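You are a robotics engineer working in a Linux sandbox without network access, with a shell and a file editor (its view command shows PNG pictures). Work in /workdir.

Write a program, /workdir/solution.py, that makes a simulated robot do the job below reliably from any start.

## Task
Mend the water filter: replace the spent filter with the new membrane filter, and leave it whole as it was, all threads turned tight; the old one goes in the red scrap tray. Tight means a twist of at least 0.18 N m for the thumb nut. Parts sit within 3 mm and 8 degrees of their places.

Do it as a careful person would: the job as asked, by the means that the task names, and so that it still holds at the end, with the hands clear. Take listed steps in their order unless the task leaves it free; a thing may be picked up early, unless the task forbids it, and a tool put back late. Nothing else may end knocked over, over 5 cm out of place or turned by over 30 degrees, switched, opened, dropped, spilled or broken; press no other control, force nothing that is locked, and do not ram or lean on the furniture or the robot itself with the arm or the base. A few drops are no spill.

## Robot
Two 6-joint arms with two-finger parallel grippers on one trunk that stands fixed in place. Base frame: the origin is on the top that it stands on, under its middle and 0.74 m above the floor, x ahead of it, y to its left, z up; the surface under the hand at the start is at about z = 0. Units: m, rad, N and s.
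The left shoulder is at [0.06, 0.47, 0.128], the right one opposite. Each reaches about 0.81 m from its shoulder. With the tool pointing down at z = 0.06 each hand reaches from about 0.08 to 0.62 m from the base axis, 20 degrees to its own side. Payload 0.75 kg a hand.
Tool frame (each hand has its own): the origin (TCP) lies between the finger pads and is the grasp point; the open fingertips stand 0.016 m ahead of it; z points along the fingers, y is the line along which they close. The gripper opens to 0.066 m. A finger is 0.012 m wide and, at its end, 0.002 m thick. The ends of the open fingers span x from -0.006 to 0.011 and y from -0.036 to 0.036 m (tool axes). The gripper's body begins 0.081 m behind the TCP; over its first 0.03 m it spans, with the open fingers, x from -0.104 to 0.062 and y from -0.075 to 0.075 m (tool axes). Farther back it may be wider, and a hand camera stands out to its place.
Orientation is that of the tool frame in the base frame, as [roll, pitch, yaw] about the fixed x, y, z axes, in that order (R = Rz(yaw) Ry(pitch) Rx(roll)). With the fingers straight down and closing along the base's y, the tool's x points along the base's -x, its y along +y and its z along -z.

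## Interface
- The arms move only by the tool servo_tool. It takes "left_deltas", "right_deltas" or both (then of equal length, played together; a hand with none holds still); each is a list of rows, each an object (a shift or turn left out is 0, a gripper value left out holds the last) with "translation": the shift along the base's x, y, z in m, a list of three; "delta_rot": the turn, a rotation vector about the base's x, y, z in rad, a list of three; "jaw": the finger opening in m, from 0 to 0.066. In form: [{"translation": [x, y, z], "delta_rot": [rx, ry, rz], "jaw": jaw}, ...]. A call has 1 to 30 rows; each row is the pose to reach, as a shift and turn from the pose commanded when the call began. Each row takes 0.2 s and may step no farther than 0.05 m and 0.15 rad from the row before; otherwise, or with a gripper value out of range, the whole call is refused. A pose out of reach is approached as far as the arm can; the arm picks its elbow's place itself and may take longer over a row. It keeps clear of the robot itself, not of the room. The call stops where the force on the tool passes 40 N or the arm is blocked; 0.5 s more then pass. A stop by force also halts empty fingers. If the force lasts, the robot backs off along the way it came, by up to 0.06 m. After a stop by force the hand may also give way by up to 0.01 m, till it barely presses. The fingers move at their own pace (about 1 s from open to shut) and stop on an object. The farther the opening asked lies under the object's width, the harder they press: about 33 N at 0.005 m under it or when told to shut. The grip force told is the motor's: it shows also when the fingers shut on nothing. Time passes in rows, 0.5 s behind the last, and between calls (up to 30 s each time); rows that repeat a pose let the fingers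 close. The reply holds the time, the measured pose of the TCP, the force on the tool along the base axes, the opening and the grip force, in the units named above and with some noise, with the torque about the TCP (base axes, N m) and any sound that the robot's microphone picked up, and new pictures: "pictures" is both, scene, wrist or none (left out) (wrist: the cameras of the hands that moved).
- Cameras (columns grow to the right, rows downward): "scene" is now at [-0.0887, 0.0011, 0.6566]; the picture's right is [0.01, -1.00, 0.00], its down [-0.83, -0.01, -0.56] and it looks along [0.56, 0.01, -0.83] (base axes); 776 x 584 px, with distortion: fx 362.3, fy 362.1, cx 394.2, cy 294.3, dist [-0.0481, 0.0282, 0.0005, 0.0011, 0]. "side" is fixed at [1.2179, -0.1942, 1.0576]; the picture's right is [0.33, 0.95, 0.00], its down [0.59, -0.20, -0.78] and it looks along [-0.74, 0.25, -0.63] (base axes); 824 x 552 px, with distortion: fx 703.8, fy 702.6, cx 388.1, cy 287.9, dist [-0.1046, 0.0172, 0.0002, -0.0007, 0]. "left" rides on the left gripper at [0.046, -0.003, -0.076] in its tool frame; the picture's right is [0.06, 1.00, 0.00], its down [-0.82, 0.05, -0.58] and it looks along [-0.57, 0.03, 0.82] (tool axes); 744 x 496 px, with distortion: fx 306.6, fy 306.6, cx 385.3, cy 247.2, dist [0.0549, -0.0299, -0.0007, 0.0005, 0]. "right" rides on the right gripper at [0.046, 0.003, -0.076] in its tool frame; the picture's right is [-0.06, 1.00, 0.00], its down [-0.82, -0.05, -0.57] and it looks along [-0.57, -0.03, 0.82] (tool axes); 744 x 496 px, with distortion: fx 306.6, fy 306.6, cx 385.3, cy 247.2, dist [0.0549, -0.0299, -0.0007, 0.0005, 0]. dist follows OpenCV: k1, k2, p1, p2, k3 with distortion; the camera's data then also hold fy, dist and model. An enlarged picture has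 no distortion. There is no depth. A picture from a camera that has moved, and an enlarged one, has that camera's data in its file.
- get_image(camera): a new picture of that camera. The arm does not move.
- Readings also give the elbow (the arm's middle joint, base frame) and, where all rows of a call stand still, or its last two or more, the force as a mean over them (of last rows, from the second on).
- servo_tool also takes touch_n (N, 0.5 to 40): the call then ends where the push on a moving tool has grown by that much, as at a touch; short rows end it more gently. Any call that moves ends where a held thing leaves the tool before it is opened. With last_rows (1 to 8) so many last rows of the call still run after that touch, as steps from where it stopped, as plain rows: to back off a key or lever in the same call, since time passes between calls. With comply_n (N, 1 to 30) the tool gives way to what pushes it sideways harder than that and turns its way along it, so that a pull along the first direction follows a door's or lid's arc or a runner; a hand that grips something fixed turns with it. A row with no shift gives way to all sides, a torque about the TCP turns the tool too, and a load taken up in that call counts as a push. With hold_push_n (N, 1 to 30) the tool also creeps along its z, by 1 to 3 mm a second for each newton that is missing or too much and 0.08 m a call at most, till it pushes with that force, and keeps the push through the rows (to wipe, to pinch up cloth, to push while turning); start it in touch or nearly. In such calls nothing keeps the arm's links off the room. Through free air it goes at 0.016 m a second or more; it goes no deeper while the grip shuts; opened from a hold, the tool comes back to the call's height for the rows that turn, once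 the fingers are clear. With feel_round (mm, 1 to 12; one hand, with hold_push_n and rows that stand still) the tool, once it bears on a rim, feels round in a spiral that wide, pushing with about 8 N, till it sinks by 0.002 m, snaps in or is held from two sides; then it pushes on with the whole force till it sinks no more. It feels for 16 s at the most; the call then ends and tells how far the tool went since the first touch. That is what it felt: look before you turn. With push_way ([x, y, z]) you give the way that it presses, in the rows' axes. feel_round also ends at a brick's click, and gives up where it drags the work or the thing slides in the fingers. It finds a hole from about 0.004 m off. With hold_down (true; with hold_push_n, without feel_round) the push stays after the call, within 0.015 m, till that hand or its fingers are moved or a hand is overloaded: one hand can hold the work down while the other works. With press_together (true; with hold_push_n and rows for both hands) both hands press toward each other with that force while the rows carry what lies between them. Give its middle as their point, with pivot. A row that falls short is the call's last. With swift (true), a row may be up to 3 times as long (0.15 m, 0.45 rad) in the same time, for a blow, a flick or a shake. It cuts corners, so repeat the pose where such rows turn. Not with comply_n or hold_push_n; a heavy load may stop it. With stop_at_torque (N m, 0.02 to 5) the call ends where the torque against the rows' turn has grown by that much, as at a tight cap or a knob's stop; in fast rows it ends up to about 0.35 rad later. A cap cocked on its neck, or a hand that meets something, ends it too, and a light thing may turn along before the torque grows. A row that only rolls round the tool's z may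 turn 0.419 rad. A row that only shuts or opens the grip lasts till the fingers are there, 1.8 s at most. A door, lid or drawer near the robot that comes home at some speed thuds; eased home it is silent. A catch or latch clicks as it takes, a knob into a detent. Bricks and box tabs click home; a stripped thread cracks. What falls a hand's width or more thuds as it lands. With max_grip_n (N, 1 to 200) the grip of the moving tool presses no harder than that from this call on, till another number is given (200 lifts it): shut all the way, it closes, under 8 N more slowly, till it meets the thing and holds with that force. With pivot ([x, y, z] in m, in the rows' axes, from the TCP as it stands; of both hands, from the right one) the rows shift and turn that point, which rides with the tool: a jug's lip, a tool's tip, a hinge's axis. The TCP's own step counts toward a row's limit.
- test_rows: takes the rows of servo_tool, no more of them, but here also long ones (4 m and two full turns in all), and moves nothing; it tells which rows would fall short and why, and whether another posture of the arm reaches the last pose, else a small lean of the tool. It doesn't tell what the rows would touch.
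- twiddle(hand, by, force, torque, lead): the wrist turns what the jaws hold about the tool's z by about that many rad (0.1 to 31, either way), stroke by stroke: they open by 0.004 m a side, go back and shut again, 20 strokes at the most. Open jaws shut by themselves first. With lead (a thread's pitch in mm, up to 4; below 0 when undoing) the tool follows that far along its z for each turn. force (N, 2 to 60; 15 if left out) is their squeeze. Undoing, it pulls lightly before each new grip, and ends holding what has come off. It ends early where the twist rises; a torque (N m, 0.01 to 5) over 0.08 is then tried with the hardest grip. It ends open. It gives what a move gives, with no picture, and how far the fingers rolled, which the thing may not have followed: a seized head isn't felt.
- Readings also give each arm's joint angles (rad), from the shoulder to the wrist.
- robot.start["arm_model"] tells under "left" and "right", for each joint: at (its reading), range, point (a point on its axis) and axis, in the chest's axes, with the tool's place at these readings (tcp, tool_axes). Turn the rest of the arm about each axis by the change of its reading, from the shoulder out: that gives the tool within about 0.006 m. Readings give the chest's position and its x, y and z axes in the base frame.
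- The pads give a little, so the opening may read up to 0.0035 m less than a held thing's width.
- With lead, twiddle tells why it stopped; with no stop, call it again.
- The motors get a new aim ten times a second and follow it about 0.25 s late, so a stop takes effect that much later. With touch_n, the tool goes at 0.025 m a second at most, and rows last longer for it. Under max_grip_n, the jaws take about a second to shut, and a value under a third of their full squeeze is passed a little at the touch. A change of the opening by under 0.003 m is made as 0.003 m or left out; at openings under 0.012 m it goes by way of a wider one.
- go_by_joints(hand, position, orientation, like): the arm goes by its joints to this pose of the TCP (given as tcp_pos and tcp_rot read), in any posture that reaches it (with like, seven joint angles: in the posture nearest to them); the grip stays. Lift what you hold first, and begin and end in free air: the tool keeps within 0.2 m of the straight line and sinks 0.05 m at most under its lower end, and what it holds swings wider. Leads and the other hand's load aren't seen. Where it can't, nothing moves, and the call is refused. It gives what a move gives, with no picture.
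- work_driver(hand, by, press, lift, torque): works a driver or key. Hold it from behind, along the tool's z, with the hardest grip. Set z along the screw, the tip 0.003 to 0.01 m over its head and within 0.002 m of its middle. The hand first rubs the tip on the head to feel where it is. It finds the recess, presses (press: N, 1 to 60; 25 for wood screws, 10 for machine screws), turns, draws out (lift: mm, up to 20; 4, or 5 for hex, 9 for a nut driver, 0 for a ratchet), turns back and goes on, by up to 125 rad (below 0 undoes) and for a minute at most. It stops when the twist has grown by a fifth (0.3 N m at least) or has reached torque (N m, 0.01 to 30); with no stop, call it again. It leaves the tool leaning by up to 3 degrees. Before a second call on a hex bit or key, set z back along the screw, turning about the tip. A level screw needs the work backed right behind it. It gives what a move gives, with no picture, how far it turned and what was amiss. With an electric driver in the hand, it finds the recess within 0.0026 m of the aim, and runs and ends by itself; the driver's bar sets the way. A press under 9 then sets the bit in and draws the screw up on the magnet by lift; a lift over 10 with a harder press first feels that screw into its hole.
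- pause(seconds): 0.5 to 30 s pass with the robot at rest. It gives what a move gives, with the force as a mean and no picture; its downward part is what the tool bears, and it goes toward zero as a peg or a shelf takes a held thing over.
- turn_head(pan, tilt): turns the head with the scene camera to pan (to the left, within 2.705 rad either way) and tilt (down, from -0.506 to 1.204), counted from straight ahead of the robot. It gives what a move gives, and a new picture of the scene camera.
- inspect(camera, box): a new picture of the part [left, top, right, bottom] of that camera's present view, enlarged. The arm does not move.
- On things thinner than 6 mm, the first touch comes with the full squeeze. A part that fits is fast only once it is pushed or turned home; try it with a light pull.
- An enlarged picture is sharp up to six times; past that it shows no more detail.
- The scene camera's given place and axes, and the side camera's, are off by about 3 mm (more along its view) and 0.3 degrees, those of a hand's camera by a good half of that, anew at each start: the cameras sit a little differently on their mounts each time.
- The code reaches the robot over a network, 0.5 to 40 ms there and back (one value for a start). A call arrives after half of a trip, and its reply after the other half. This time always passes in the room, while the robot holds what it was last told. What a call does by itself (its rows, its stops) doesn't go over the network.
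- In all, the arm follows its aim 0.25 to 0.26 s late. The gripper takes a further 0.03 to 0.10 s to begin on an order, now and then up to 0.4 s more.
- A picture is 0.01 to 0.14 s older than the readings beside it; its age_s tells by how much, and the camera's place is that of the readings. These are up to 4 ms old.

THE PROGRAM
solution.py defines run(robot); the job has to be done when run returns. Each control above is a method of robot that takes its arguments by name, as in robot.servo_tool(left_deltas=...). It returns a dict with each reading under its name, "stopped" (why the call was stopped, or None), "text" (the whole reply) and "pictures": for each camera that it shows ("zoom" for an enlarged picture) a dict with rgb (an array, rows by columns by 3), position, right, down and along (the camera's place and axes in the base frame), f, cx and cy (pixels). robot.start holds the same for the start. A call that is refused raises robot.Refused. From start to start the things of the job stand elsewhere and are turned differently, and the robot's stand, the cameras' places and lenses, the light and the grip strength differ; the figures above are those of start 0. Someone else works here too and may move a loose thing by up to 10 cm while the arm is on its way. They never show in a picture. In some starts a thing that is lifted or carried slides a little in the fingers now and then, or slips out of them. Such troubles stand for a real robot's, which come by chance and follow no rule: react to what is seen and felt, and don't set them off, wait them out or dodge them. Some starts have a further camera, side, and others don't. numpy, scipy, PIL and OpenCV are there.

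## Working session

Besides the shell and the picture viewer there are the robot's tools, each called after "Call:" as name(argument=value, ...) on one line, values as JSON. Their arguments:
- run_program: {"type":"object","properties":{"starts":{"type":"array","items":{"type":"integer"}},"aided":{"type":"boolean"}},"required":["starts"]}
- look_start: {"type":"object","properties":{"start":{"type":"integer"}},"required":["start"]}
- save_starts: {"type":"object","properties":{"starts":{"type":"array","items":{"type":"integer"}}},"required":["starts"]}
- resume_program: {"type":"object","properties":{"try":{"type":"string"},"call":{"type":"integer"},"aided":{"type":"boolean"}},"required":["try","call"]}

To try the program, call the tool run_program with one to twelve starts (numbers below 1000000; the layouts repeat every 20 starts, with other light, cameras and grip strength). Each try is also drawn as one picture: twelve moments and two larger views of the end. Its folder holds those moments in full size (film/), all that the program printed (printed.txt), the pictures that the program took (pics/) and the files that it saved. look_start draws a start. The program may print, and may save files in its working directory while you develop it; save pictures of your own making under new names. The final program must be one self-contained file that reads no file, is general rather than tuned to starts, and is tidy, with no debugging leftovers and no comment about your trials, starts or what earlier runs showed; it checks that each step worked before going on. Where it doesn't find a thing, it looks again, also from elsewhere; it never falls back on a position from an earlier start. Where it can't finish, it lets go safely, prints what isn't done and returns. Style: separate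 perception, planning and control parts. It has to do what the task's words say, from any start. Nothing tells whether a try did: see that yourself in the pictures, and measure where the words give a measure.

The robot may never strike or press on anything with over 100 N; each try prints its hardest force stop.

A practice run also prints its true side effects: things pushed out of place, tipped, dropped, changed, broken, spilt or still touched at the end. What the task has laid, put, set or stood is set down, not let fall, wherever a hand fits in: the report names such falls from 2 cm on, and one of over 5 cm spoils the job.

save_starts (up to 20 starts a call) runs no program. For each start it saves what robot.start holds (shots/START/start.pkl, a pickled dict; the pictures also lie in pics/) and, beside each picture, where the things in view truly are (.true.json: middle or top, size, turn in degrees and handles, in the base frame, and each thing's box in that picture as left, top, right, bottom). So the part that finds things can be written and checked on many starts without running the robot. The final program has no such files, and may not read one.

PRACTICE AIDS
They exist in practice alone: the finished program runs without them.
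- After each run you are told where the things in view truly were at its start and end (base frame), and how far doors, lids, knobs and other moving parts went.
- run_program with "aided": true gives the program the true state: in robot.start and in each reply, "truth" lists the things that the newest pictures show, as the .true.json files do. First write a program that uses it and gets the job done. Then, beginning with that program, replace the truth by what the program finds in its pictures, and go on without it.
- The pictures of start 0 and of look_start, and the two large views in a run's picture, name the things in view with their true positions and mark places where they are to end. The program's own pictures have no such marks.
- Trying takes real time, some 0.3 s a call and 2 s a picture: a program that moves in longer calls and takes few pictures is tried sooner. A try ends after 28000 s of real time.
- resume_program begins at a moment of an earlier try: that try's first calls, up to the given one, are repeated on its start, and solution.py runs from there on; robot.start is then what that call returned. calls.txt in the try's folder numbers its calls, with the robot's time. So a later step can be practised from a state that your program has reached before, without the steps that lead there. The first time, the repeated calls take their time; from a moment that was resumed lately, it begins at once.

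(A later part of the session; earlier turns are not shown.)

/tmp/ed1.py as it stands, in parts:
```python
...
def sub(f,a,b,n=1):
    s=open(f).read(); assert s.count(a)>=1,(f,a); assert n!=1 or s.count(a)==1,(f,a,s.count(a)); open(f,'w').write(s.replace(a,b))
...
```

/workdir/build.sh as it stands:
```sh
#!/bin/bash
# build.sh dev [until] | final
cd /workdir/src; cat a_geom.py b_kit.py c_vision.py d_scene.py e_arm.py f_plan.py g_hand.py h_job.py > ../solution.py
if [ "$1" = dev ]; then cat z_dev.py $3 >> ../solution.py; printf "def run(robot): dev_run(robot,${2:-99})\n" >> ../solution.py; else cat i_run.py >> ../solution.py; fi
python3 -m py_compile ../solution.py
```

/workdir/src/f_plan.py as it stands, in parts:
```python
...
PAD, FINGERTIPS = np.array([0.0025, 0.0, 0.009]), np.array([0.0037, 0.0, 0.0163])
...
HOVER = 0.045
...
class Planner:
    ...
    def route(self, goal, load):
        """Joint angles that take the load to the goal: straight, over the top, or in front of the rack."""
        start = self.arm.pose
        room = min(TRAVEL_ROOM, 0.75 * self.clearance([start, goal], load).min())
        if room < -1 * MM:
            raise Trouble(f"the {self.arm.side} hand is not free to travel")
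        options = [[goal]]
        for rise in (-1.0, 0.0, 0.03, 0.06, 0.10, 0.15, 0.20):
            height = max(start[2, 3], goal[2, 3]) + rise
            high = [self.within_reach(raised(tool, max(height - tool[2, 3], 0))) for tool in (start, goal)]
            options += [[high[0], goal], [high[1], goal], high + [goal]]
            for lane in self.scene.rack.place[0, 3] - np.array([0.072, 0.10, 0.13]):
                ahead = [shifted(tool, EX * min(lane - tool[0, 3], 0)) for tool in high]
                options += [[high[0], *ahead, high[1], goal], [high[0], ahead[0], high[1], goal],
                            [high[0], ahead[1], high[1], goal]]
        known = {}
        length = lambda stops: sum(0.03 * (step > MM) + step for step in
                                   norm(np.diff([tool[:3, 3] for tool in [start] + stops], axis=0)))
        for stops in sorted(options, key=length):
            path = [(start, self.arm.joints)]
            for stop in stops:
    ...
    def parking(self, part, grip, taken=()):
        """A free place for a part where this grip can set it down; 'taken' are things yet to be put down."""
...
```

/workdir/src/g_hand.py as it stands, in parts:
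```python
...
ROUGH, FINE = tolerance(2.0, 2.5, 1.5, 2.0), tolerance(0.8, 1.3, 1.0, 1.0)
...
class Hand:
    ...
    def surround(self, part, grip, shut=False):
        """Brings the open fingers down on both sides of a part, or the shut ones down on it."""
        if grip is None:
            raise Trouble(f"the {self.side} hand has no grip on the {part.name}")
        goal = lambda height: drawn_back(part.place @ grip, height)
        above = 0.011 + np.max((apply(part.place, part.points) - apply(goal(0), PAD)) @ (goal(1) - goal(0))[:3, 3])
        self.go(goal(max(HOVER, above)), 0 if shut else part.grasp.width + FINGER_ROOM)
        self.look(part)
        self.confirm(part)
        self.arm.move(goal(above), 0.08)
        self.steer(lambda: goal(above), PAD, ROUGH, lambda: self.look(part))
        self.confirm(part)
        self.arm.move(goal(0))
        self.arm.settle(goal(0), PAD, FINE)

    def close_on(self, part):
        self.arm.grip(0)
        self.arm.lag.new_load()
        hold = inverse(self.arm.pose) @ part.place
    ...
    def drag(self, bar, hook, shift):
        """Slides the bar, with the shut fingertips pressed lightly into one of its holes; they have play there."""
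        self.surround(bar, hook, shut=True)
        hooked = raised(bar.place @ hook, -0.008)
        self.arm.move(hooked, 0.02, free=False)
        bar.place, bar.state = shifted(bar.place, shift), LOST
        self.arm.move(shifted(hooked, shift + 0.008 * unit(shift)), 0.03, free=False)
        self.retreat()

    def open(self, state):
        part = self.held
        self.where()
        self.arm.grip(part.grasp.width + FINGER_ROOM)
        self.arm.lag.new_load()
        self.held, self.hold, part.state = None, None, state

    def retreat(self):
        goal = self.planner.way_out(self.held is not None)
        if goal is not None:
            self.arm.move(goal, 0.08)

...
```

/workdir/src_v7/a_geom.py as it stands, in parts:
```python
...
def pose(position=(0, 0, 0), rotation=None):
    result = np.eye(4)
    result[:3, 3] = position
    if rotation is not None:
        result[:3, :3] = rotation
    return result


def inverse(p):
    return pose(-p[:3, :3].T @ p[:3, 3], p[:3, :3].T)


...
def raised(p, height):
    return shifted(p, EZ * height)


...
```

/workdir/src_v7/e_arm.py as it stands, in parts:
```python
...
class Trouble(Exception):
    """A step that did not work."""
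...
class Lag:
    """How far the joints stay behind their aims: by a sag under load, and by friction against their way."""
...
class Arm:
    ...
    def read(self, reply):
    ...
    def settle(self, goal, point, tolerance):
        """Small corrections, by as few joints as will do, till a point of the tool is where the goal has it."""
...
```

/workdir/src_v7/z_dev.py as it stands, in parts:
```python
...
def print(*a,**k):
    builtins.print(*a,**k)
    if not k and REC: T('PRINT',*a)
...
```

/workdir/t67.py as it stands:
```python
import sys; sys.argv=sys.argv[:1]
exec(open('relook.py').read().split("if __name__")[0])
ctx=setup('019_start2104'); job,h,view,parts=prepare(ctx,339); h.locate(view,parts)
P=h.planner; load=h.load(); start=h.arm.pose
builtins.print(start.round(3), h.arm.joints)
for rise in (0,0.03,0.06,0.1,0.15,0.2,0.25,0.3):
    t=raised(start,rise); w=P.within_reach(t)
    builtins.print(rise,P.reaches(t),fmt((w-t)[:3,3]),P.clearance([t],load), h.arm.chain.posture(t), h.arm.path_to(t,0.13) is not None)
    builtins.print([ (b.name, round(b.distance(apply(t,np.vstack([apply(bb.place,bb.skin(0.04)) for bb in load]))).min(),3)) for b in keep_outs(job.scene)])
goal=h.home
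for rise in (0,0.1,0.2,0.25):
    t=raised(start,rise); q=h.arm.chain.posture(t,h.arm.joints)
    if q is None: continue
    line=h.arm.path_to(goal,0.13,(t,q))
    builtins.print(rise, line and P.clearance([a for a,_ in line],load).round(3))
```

```bash
cd /workdir; for r in 011_start40:307 012_start56:303 018_start84:253 014_start66:257 014_start66:374 019_start2114:282; do f=runs/${r%:*}/trace.txt; n=$(grep -n "^#${r#*:} .*PRINT" $f | head -1 | cut -d: -f1); echo "== $r"; sed -n "$((n-4)),$((n+10))p" $f | cut -c1-190; done
```

```text
== 011_start40:307
#303 t421 r move [-7.7 -261.1 155.3] miss [1.0 0.2 0.7][0.1 -0.2 0.0]
#304 t422 r settle [1.0 0.2 0.7][0.1 -0.2 0.0] -> [-0.1 -0.4 0.4][-0.0 0.1 0.0]
#306 t424 r grip (0,) moved [0.0 0.1 0.1][0.1 -0.1 -0.0] w 0.015
#307 t426      !! servo_tool stopped in row 6 (right hand): the held thing left the tool; the commanded pose is now the measured one None
#307 t426 PRINT While trying to put the new filter in: the right arm was stopped in row 6 (right hand): the held thing left the tool; the commanded pose is now the measured one.
#308 t427 r grip (0,) moved [-0.0 0.0 0.0][-0.0 0.1 0.0] w 0.0
#309 t428 r grip (0.016,) moved [0.0 0.0 0.0][-0.0 0.0 -0.0] w 0.016
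#310 t429 r move [-7.7 -260.0 243.9] miss [1.0 -0.2 1.8][0.4 -0.4 -0.1]
#312 t432 r go [-79.6 -363.3 298.8] miss [1.3 -0.6 1.2][0.3 -0.4 0.1] q [ 0.57 -0.47  1.79 -0.07  1.81  0.52] lean 0
#315 t432    find True loose new filter:-
#315 t432    label +-0 new filter:-
#315 t432    recovered
#316 t441 r go [-16.9 -298.7 219.7] miss [-1.1 -0.2 -1.7][-0.2 0.2 0.3] q [ 0.64 -0.22  1.84 -0.07  1.49 -0.78] lean 0
#317 t441 r look True 0.95/696 corr [0.1 0.2 0.3][0.1 -0.0 -0.1] | new filter err[-1.0 -0.2 -0.5] z9.0 tilt 0.0/0 yaw -0.2/0 0.98/58;
#317 t441    label +-0 new filter err[-1.0 -0.2 -0.5] z9.0 tilt 0.0/0 yaw -0.2/0
== 012_start56:303
#300 t453 r move [29.3 -219.8 156.7] miss [-0.1 -0.3 -0.7][0.2 0.0 -0.2]
#300 t453 r settle [-0.1 -0.2 -0.7][0.2 0.0 -0.2] -> [-0.1 -0.2 -0.7][0.2 0.0 -0.2]
#302 t455 r grip (0,) moved [0.1 0.0 -0.1][0.0 -0.0 0.0] w 0.0152
#303 t457      !! servo_tool stopped in row 6 (right hand): the held thing left the tool; the commanded pose is now the measured one None
#303 t457 PRINT While trying to put the new filter in: the right arm was stopped in row 6 (right hand): the held thing left the tool; the commanded pose is now the measured one.
#305 t458 r grip (0,) moved [-0.1 0.0 -0.1][-0.0 -0.0 0.0] w 0.0
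#306 t459 r grip (0.032,) moved [0.3 0.3 -0.1][0.1 -0.1 0.0] w 0.032
#307 t461 r move [30.0 -219.4 241.6] miss [0.5 0.2 2.2][0.1 -0.3 0.0]
#309 t465 r go [-78.4 -364.6 300.3] miss [-1.0 1.1 -0.3][-0.1 -0.1 -0.2] q [ 0.47 -0.46  1.77  0.05  1.85  0.48] lean 0
#312 t465    find True loose new filter:-
#312 t465    label +-0 new filter:-
#312 t465    recovered
#314 t478 r go [60.3 -244.3 218.4] miss [-0.5 -1.0 -0.4][-0.0 0.4 0.0] q [ 0.58  0.1   1.48  0.04  1.58 -1.93] lean 0
#315 t478 r look True 0.92/626 corr [-0.1 -0.2 -0.0][-0.0 -0.0 -0.0] | new filter err[-0.3 -0.8 -0.5] z9.0 tilt 0.0/0 yaw 65.3/65 0.91/96;
#315 t478    label +-0 new filter err[-0.3 -0.8 -0.5] z9.0 tilt 0.0/0 yaw 65.3/65
== 018_start84:253
#250 t387 r move [0.6 3.6 195.8] miss [-0.1 -0.5 5.1][0.4 -0.2 0.0]
#251 t389 r move [0.7 3.5 214.0] miss [-0.1 -0.4 4.5][0.6 -0.2 0.0]
#252 t389 r look True 0.99/259 corr [0.1 -0.1 -0.3][0.0 0.1 -0.0] | clamp bar err[-0.1 -0.4 -0.3] z196.2 tilt 0.4/1 yaw 0.1/0 0.93/422; hold [-0.0 -0.0 0.0][0.2 -0.1 -0.1]
#253 t392      !! servo_tool stopped in row 6 (right hand): the held thing left the tool; the commanded pose is now the measured one thud
#253 t392 PRINT While trying to lift the clamp bar off: the right arm was stopped in row 6 (right hand): the held thing left the tool; the commanded pose is now the measured one.
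#255 t393 r grip (0,) moved [0.1 0.1 0.4][0.1 0.0 -0.0] w 0.0
#256 t395 r grip (0.0531,) moved [0.1 0.4 -0.1][0.1 -0.0 -0.0] w 0.0534
#257 t396 r move [-72.0 4.3 254.6] miss [0.3 -1.2 3.9][0.2 -0.2 -0.2]
#259 t402 r go [-77.9 -314.7 300.7] miss [-0.4 -0.2 -0.7][0.2 -0.2 -0.0] q [ 0.54 -0.47  1.78 -0.06  1.83  0.51] lean 0
#262 t402    find True loose clamp bar err[3.5 -0.5 -0.5] z9.0 tilt 0.0/0 yaw 0.5/0
#262 t402    recovered
#263 t407 checkpoint 6
#263 t407 ===== 6 put the spent filter in the scrap tray
#264 t413 l go [-2.1 -29.9 215.9] miss [1.0 0.4 -0.9][-0.1 0.2 0.1] q [ 1.17  0.58  0.85 -0.08  1.18  0.09] lean 30
#265 t413 l look True 0.82/528 corr [-0.3 0.3 0.5][-0.1 0.0 -0.1] | spent filter err[0.1 -0.0 -0.5] z23.0 tilt 0.1/0 yaw -0.0/0 0.59/70;
== 014_start66:257
#254 t375 r grip (0,) moved [-0.8 -0.2 -3.4][-0.2 0.1 0.1] w 0.0374
#255 t377 r move [-1.1 1.1 175.7] miss [-0.1 0.3 4.4][0.3 0.0 -0.1]
#256 t379 r move [-1.7 0.4 193.1] miss [0.6 1.1 4.6][0.5 -0.2 0.0]
#257 t381      !! servo_tool stopped in row 6 (right hand): the held thing left the tool; the commanded pose is now the measured one None
#257 t381 PRINT While trying to lift the clamp bar off: the right arm was stopped in row 6 (right hand): the held thing left the tool; the commanded pose is now the measured one.
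#259 t382 r grip (0,) moved [0.1 -0.0 0.1][0.0 -0.0 -0.0] w 0.0
#260 t384 r grip (0.0531,) moved [0.4 0.1 0.4][0.1 -0.1 0.0] w 0.0528
#261 t385 r move [-1.3 1.7 253.6] miss [0.0 -0.0 6.9][0.7 -0.4 0.0]
#263 t391 r go [-76.5 -369.4 298.5] miss [1.4 0.2 1.5][0.3 -0.4 -0.1] q [ 0.51 -0.46  1.78 -0.04  1.85  0.49] lean 0
#266 t391    find True fitted clamp bar:-
#266 t391    recovered
#267 t400 r go [1.7 0.7 211.5] miss [-1.3 -0.1 -1.4][-0.2 0.0 0.0] q [ 1.04  0.58  0.78  0.05  1.64 -0.55] lean 10
#268 t400 r look True 0.92/626 corr [-0.6 0.0 -0.2][0.0 0.1 -0.1] | clamp bar err[0.2 0.3 -0.4] z148.0 tilt 0.0/0 yaw 1.1/1 0.93/183;
#269 t401 r move [1.0 1.1 178.8] miss [-1.1 -0.1 -1.4][-0.5 0.2 0.1]
#270 t401 r look True 0.91/687 corr [-0.2 0.2 0.1][0.0 0.1 -0.0] | clamp bar err[0.1 0.3 -0.3] z148.2 tilt 0.0/0 yaw 1.1/1 0.88/234;
== 014_start66:374
#370 t531 r move [-118.6 -31.0 27.7] miss [0.4 -1.0 -0.9][-0.4 -0.2 0.3]
#371 t532 r settle [0.4 -1.1 -0.9][-0.4 -0.2 0.3] -> [0.6 0.5 -0.7][0.1 -0.2 -0.3]
#373 t533 r grip (0,) moved [0.3 0.1 0.2][0.1 0.0 -0.0] w 0.0374
#374 t536      !! servo_tool stopped in row 6 (right hand): the held thing left the tool; the commanded pose is now the measured one None
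#374 t536 PRINT While trying to put the clamp bar back: the right arm was stopped in row 6 (right hand): the held thing left the tool; the commanded pose is now the measured one.
#376 t537 r grip (0,) moved [-0.0 0.1 0.1][0.0 -0.0 0.1] w 0.0
#377 t538 r grip (0.0531,) moved [-0.5 0.2 0.1][-0.0 0.1 0.0] w 0.0528
#378 t540 r move [-119.1 -32.8 119.1] miss [1.5 0.5 2.1][0.2 -0.3 0.1]
#380 t546 r go [-75.1 -369.1 301.9] miss [0.1 -0.1 -1.9][-0.3 0.1 -0.1] q [ 0.51 -0.46  1.77 -0.04  1.85  0.48] lean 0
#383 t546    find True loose clamp bar:-
#383 t546    recovered
#384 t555 r go [-119.9 -33.0 72.0] miss [1.6 -1.3 -0.2][-0.3 0.0 0.0] q [ 1.24  0.32  1.68  0.03  0.99 -0.39] lean 10
#385 t555 r look True 0.92/722 corr [-0.2 -0.5 -0.2][-0.0 -0.1 -0.1] | clamp bar err[0.2 -1.0 -0.5] z9.0 tilt 0.0/0 yaw 0.4/0 0.98/379;
#386 t558 r move [-120.9 -35.8 36.8] miss [1.5 1.0 1.6][0.0 0.1 0.4]
#387 t558 r look True 0.91/708 corr [0.3 0.0 -0.1][-0.1 -0.0 0.0] | clamp bar err[0.3 -1.0 -0.5] z9.0 tilt 0.0/0 yaw 0.5/0 0.94/405;
== 019_start2114:282
#279 t424 r move [-1.4 1.2 199.3] miss [0.4 0.4 1.5][0.3 -0.2 -0.2]
#280 t426 r move [-1.2 2.0 217.0] miss [0.2 -0.4 1.4][0.2 -0.1 -0.3]
#281 t426 r look True 0.99/252 corr [0.0 -0.3 -0.3][-0.0 0.0 -0.0] | clamp bar err[-0.1 0.7 0.1] z199.6 tilt 0.3/0 yaw 0.3/1 0.93/388; hold [-0.1 -0.1 -0.3][0.2 0.1 0.0]
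#282 t428      !! servo_tool stopped in row 7 (right hand): the held thing left the tool; the commanded pose is now the measured one thud
#282 t428 PRINT While trying to lift the clamp bar off: the right arm was stopped in row 7 (right hand): the held thing left the tool; the commanded pose is now the measured one.
#284 t430 r grip (0,) moved [-0.0 0.0 0.0][0.0 -0.0 0.0] w 0.0
#285 t431 r grip (0.0531,) moved [-0.2 0.1 0.0][0.1 0.1 0.0] w 0.0535
#286 t433 r move [-74.7 0.5 253.8] miss [0.2 0.2 2.2][0.3 -0.1 -0.0]
#288 t439 r go [-83.0 -367.8 299.7] miss [0.9 -0.2 0.3][-0.2 -0.2 0.0] q [ 0.49 -0.45  1.77 -0.03  1.88  0.49] lean 0
#291 t439    find True loose clamp bar:-
#291 t439    recovered
#292 t444 ===== 6 put the spent filter in the scrap tray
#293 t449 l go [-0.8 -31.4 215.5] miss [0.9 -0.2 -0.1][-0.0 0.0 0.2] q [ 1.11  0.62  0.71 -0.    1.52  0.14] lean 15
#294 t449 l look True 0.89/699 corr [-1.1 -0.1 -0.5][-0.1 0.2 -0.2] | spent filter err[0.2 -0.6 -0.5] z23.0 tilt 0.0/0 yaw 0.1/0 0.64/82;
#295 t450 l move [-1.3 -32.3 197.3] miss [1.2 0.7 -5.0][0.4 0.2 0.2]
```

```bash
cd /workdir; python3 - <<'E'
import glob,re,numpy as np
rows=[]
for f in sorted(glob.glob('runs/01[2489]_*/trace.txt')):
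    L=open(f).read().split('\n'); step=''
    for a,b in zip(L,L[1:]):
        if '=====' in a: step=a.split('=====')[1]
        if ' settle ' in a and '->' in a:
            v=[float(x) for x in re.findall(r'-?\d+\.\d',a.split('->')[1])]
            rows.append((abs(v[2]),np.hypot(v[0],v[1]),f[5:19],step,a[:110],b[:40]))
print(len(rows))
for r in sorted(rows,reverse=True):
    if r[0]>2.6 and '2113' not in r[2]: print(*r[2:])
print()
for r in sorted(rows,key=lambda r:-r[1])[:25]:
    if '2113' not in r[2]: print(*r[2:])
E
```

```text
4182
014_start66/tr  6 put the spent filter in the scrap tray #322 t469 l settle [-1.1 -0.1 -6.9][-1.0 -0.6 0.3] -> [-3.4 1.7 -6.5][0.4 0.9 -0.2] #323 t470 l push -3.0 moved [0.2 -0.1 -0
019_start2103/  9 put the clamp bar back #321 t526 r settle [-0.9 -2.1 -5.3][-0.7 0.1 0.2] -> [-1.6 -2.3 -4.9][-0.0 -0.4 0.1] #322 t528      !! servo_tool stopped in 
019_start2103/  9 put the clamp bar back #343 t583 r settle [-2.5 -1.4 -5.4][-0.3 0.4 -0.0] -> [-2.5 -2.3 -4.7][-0.8 -0.2 -0.2] #344 t586      !! servo_tool stopped in 
014_start65/tr  8 put the clamp bar back #374 t537 r settle [-1.0 -0.4 -0.6][1.2 0.6 0.1] -> [0.9 1.2 -4.4][0.3 0.3 -0.2] #375 t538 r push -3.0 moved [0.7 0.2 -7.
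018_start88/tr  9 put the clamp bar back #349 t526 r settle [0.1 0.6 3.2][0.6 -0.2 0.2] -> [-1.0 -1.5 3.0][0.2 0.2 -0.1] #350 t528 r push -3.0 moved [0.2 0.2 -4.

014_start66/tr  6 put the spent filter in the scrap tray #322 t469 l settle [-1.1 -0.1 -6.9][-1.0 -0.6 0.3] -> [-3.4 1.7 -6.5][0.4 0.9 -0.2] #323 t470 l push -3.0 moved [0.2 -0.1 -0
019_start2103/  9 put the clamp bar back #343 t583 r settle [-2.5 -1.4 -5.4][-0.3 0.4 -0.0] -> [-2.5 -2.3 -4.7][-0.8 -0.2 -0.2] #344 t586      !! servo_tool stopped in 
012_start60/tr  3 unscrew the left thumb nut #109 t170 l settle [2.0 -2.1 -0.9][-0.7 -0.6 0.0] -> [2.0 -2.1 -0.9][-0.7 -0.6 0.0] #110 t174 l wind 2.90 lag 6.9 Tz 0.02 tw
012_start59/tr  4 unscrew the right thumb nut #201 t306 r settle [2.6 1.2 0.0][0.7 -0.3 0.0] -> [2.6 1.2 0.0][0.7 -0.3 0.0] #202 t310 r wind 2.90 lag 1.6 Tz 0.09 tw
019_start2103/  9 put the clamp bar back #321 t526 r settle [-0.9 -2.1 -5.3][-0.7 0.1 0.2] -> [-1.6 -2.3 -4.9][-0.0 -0.4 0.1] #322 t528      !! servo_tool stopped in 
014_start76/tr  10 screw the right thumb nut tight #496 t707 r settle [-2.1 -1.6 -0.5][0.6 0.8 -0.0] -> [-2.1 -1.6 -0.5][0.6 0.8 -0.0] #497 t709 r wind -2.90 lag -5.0 Tz -0.05
014_start66/tr  10 screw the right thumb nut tight #622 t847 r settle [-2.5 0.4 0.2][0.3 -0.8 -0.0] -> [-2.5 0.4 0.2][0.3 -0.8 -0.0] #623 t851 r wind -2.90 lag 2.0 Tz 0.02 t
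012_start59/tr  10 screw the right thumb nut tight #477 t695 r settle [1.0 2.3 0.8][1.0 -0.4 0.0] -> [1.0 2.3 0.8][1.0 -0.4 0.0] #478 t699 r wind -2.90 lag -1.2 Tz -0.04
018_start86/tr  3 unscrew the left thumb nut #91 t139 l settle [1.7 -1.8 1.2][-0.4 -0.5 0.0] -> [1.7 -1.8 1.2][-0.4 -0.5 0.0] #92 t144 l wind 2.90 lag 5.4 Tz 0.03 twi
019_start2105/  4 unscrew the right thumb nut #222 t322 r settle [2.1 1.3 -1.3][1.1 -0.9 0.0] -> [2.1 1.3 -1.3][1.1 -0.9 0.0] #223 t326 r wind 2.90 lag 5.9 Tz 0.02 tw
014_start66/tr  10 screw the right thumb nut tight #642 t870 r settle [-2.3 -0.8 -0.6][0.2 -0.5 0.0] -> [-2.3 -0.8 -0.6][0.2 -0.5 0.0] #643 t873 r wind -2.90 lag -0.4 Tz 0.0 t
014_start66/tr  10 screw the right thumb nut tight #555 t762 r settle [-2.2 -1.0 -1.2][0.8 -0.6 -0.0] -> [-2.2 -1.0 -1.2][0.8 -0.6 -0.0] #556 t766 r wind -2.90 lag 0.3 Tz -0.01 
014_start74/tr  10 screw the right thumb nut tight #465 t659 r settle [-1.7 -1.7 1.5][0.3 -1.6 -0.0] -> [-1.7 -1.7 1.5][0.3 -1.6 -0.0] #466 t663 r wind -2.90 lag -0.2 Tz -0.03
012_start68/tr  3 unscrew the left thumb nut #90 t138 l settle [1.1 -2.1 -1.8][-0.7 0.4 -0.0] -> [1.1 -2.1 -1.8][-0.7 0.4 -0.0] #91 t142 l wind 2.90 lag 6.1 Tz 0.04 twi
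012_start55/tr  4 unscrew the right thumb nut #201 t312 r settle [-1.9 -1.4 -1.5][-1.7 1.0 0.0] -> [-1.9 -1.4 -1.5][-1.7 1.0 0.0] #202 t316 r wind 2.90 lag 2.4 Tz 0.01 tw
014_start66/tr  3 unscrew the left thumb nut #112 t164 l settle [1.5 -1.8 -1.8][0.2 0.7 0.0] -> [1.5 -1.8 -1.8][0.2 0.7 0.0] #113 t168 l wind 2.90 lag 4.1 Tz 0.03 tw
014_start73/tr  4 unscrew the right thumb nut #171 t253 r settle [2.0 1.1 -0.9][0.4 -0.2 0.0] -> [2.0 1.1 -0.9][0.4 -0.2 0.0] #172 t257 r wind 2.90 lag 4.7 Tz -0.03 t
012_start68/tr  3 unscrew the left thumb nut #107 t166 l settle [1.8 -1.4 -1.5][-0.6 -0.6 0.0] -> [1.8 -1.4 -1.5][-0.6 -0.6 0.0] #108 t170 l wind 2.90 lag 1.1 Tz 0.02 tw
014_start66/tr  10 screw the right thumb nut tight #581 t797 r settle [-1.7 1.5 -1.5][0.4 -0.7 -0.0] -> [-1.7 1.5 -1.5][0.4 -0.7 -0.0] #582 t801 r wind -2.90 lag 0.7 Tz -0.02 
012_start60/tr  10 screw the right thumb nut tight #397 t587 r settle [-1.2 -1.9 -0.1][-0.2 0.2 -0.0] -> [-1.2 -1.9 -0.1][-0.2 0.2 -0.0] #398 t591 r wind -2.90 lag -7.3 Tz -0.05
018_start86/tr  3 unscrew the left thumb nut #112 t169 l settle [1.2 -1.9 -0.7][-0.3 -0.1 -0.0] -> [1.2 -1.9 -0.7][-0.3 -0.1 -0.0] #113 t174 l wind 2.90 lag 6.2 Tz 0.03 tw
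018_start85/tr  13 screw the left thumb nut tight #627 t863 l settle [-1.2 1.8 -0.4][-0.7 0.0 -0.0] -> [-1.2 1.8 -0.4][-0.7 0.0 -0.0] #628 t868 l wind -2.90 lag -5.1 Tz 0.04 
```

```bash
cd /workdir; f=runs/014_start66/trace.txt; n=$(grep -n "^#322 " $f | head -1 | cut -d: -f1); sed -n "$((n-8)),$((n+12))p" $f | cut -c1-260
```

```text
#307 t449 l move [0.4 -33.6 187.8] miss [0.0 0.8 0.3][-0.2 -0.2 0.2]
#308 t451 l move [0.6 -32.8 202.1] miss [-0.2 -0.0 1.0][-0.4 -0.1 -0.2]
#309 t452 l move [0.8 -33.0 217.5] miss [-0.4 0.1 0.6][-0.4 -0.2 -0.1]
#310 t452 l look True 0.95/556 corr [-0.0 0.0 0.3][-0.0 0.1 0.1] | spent filter err[0.4 0.1 0.1] z67.7 tilt 0.8/1 yaw 1.0/1 0.69/88; hold [0.6 0.7 -0.1][-0.3 0.3 0.1]
#311 t459 l go [-5.9 264.3 207.3] miss [-1.9 -0.2 0.9][-0.3 0.0 0.0] q [ 0.65 -0.26  1.95  0.05  1.21 -0.44] lean 16
#312 t459 l look True 0.94/516 corr [-0.2 -0.3 -0.3][-0.0 0.2 -0.1] | scrap tray err[-1.2 -0.4 -0.5] z9.0 tilt 0.0/0 yaw 0.5/0 0.94/83; spent filter err[-1.3 -0.6 10.4] z56.9 tilt 0.4/0 yaw 0.8/-2 0.46/61; hold [0.7 0.7 -0.2][-0.3 0.5 0.1]
#313 t461 l move [-5.0 262.9 174.2] miss [-2.7 1.9 -7.1][0.8 1.0 0.2]
#314 t461 l look True 0.93/528 corr [-0.3 -0.1 -0.1][-0.0 0.1 -0.1] | spent filter err[-1.4 -0.5 10.5] z24.0 tilt 1.2/1 yaw 0.7/-2 0.39/49; hold [6.2 -0.4 -2.0][0.1 2.8 -0.0]
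#322 t469 l settle [-1.1 -0.1 -6.9][-1.0 -0.6 0.3] -> [-3.4 1.7 -6.5][0.4 0.9 -0.2]
#323 t470 l push -3.0 moved [0.2 -0.1 -0.1][0.1 0.2 -0.0] [-6.7 264.5 173.5] F [-7.6, 5.0, 16.9] w 0.015
#324 t471 l push -4.5 moved [0.0 -0.0 0.0][0.1 0.1 -0.1] [-6.7 264.4 173.5] F [-8.7, 4.5, 16.7] w 0.015
#326 t473 l grip (0.032,) moved [-0.4 0.4 -3.8][0.5 0.5 0.1] w 0.0322
#327 t474 l move [-9.2 265.2 208.0] miss [1.7 -0.6 6.7][-0.7 -1.1 0.1]
#328 t474 l look True 0.89/652 corr [-0.2 0.3 -0.3][-0.1 0.0 -0.0] | spent filter err[-0.9 -0.3 -0.5] z13.0 tilt 0.0/0 yaw 1.0/-2 0.62/77;
#329 t475 checkpoint 7
#329 t475 ===== 7 put the new filter in
#330 t479 l go [-72.8 369.9 296.9] miss [-1.6 0.4 3.1][-0.5 -0.6 -0.3] q [ 0.54 -0.44  1.77 -0.07  1.84  0.5 ] lean 1
#331 t484 r go [-13.1 -299.7 220.8] miss [0.1 -1.8 -2.8][-0.5 0.5 0.2] q [ 0.61 -0.21  1.82 -0.04  1.53 -0.77] lean 1
#332 t484 r look True 0.92/897 corr [-1.0 -0.0 0.1][0.2 -0.1 -0.0] | new filter err[0.9 0.2 -0.5] z9.0 tilt 0.0/0 yaw -0.8/0 0.96/79;
#332 t484    label +-0 new filter err[0.9 0.2 -0.5] z9.0 tilt 0.0/0 yaw -0.8/0
#333 t488 r go [-2.0 -261.5 201.8] miss [-1.3 -0.5 -0.8][-0.3 0.2 -0.2] q [ 0.69 -0.09  1.77 -0.04  1.48  0.68] lean 0
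```

```bash
cd /workdir/src; python3 - <<'E'
exec(open('/tmp/ed1.py').read())
sub('g_hand.py','''        self.arm.settle(goal(0), PAD, FINE)

''','''        self.arm.settle(goal(0), PAD, FINE)
        if (self.arm.pose - goal(0))[2, 3] > 0.003:
            raise Trouble(f"the fingers do not get down round the {part.name}")

''')
sub('g_hand.py','''            self.retreat()
        if not self.arm.anchored:''','''            self.retreat()
        self.arm.lag = Lag()
        if not self.arm.anchored:''')
sub('f_plan.py','''            options += [[high[0], goal], [high[1], goal], high + [goal]]
''','''            options += [[high[0], goal], [high[1], goal], high + [goal]]
            options += [[high[0], pose(at[:3, 3], like[:3, :3]), high[1], goal] for at, like in (high, high[::-1])]
''')
E
cd ..; export OMP_NUM_THREADS=1; cat >> t67.py <<'E'
builtins.print('---')
for g in (h.home, ):
    t0=time.time()
    try: builtins.print(len(P.route(g,load)))
    except Trouble as e: builtins.print(e)
    builtins.print(time.time()-t0)
try:
    place=P.parking(h.held,inverse(h.hold),[]); builtins.print(place.round(3)); builtins.print(len(P.route(raised(place,HOVER)@inverse(h.hold),load)))
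except Trouble as e: builtins.print(e)
E
python3 t67.py | sed -n '/---/,$p'
```

```text
---
the right hand has no free way to [ 0.24 -0.37  0.3 ]
0.8123176097869873
[[ 0.51  0.86  0.    0.25]
 [-0.86  0.51  0.   -0.36]
 [ 0.    0.    1.    0.01]
 [ 0.    0.    0.    1.  ]]
66
```

```bash
cd /workdir; export OMP_NUM_THREADS=1; ./build.sh dev 99; rm -rf src_v8; cp -r src src_v8; time python3 mock.py 0 17 2>&1 | tail -8; tail -3 solution.py
```

```text
The right thumb nut is tight: 0.42 N m.
The left thumb nut is tight: 0.42 N m.
calls 764 clock 1013.200000000053 real 37
0 pictures 151 min elbow 0.67 leans ['10', '10', '15', '15', '10', '10']
The right thumb nut is tight: 0.42 N m.
The left thumb nut is tight: 0.42 N m.
calls 767 clock 1025.3000000000545 real 35
17 pictures 151 min elbow 0.69 leans ['10', '10', '15', '15', '10', '10']
        T('checkpoint',k+1)
    print('calls',REC.n,'clock',REC.clock,'real %.0f'%(time.time()-REC.t0))
def run(robot): dev_run(robot,99)
real	1m12.201s
user	1m9.880s
sys	0m1.297s
```

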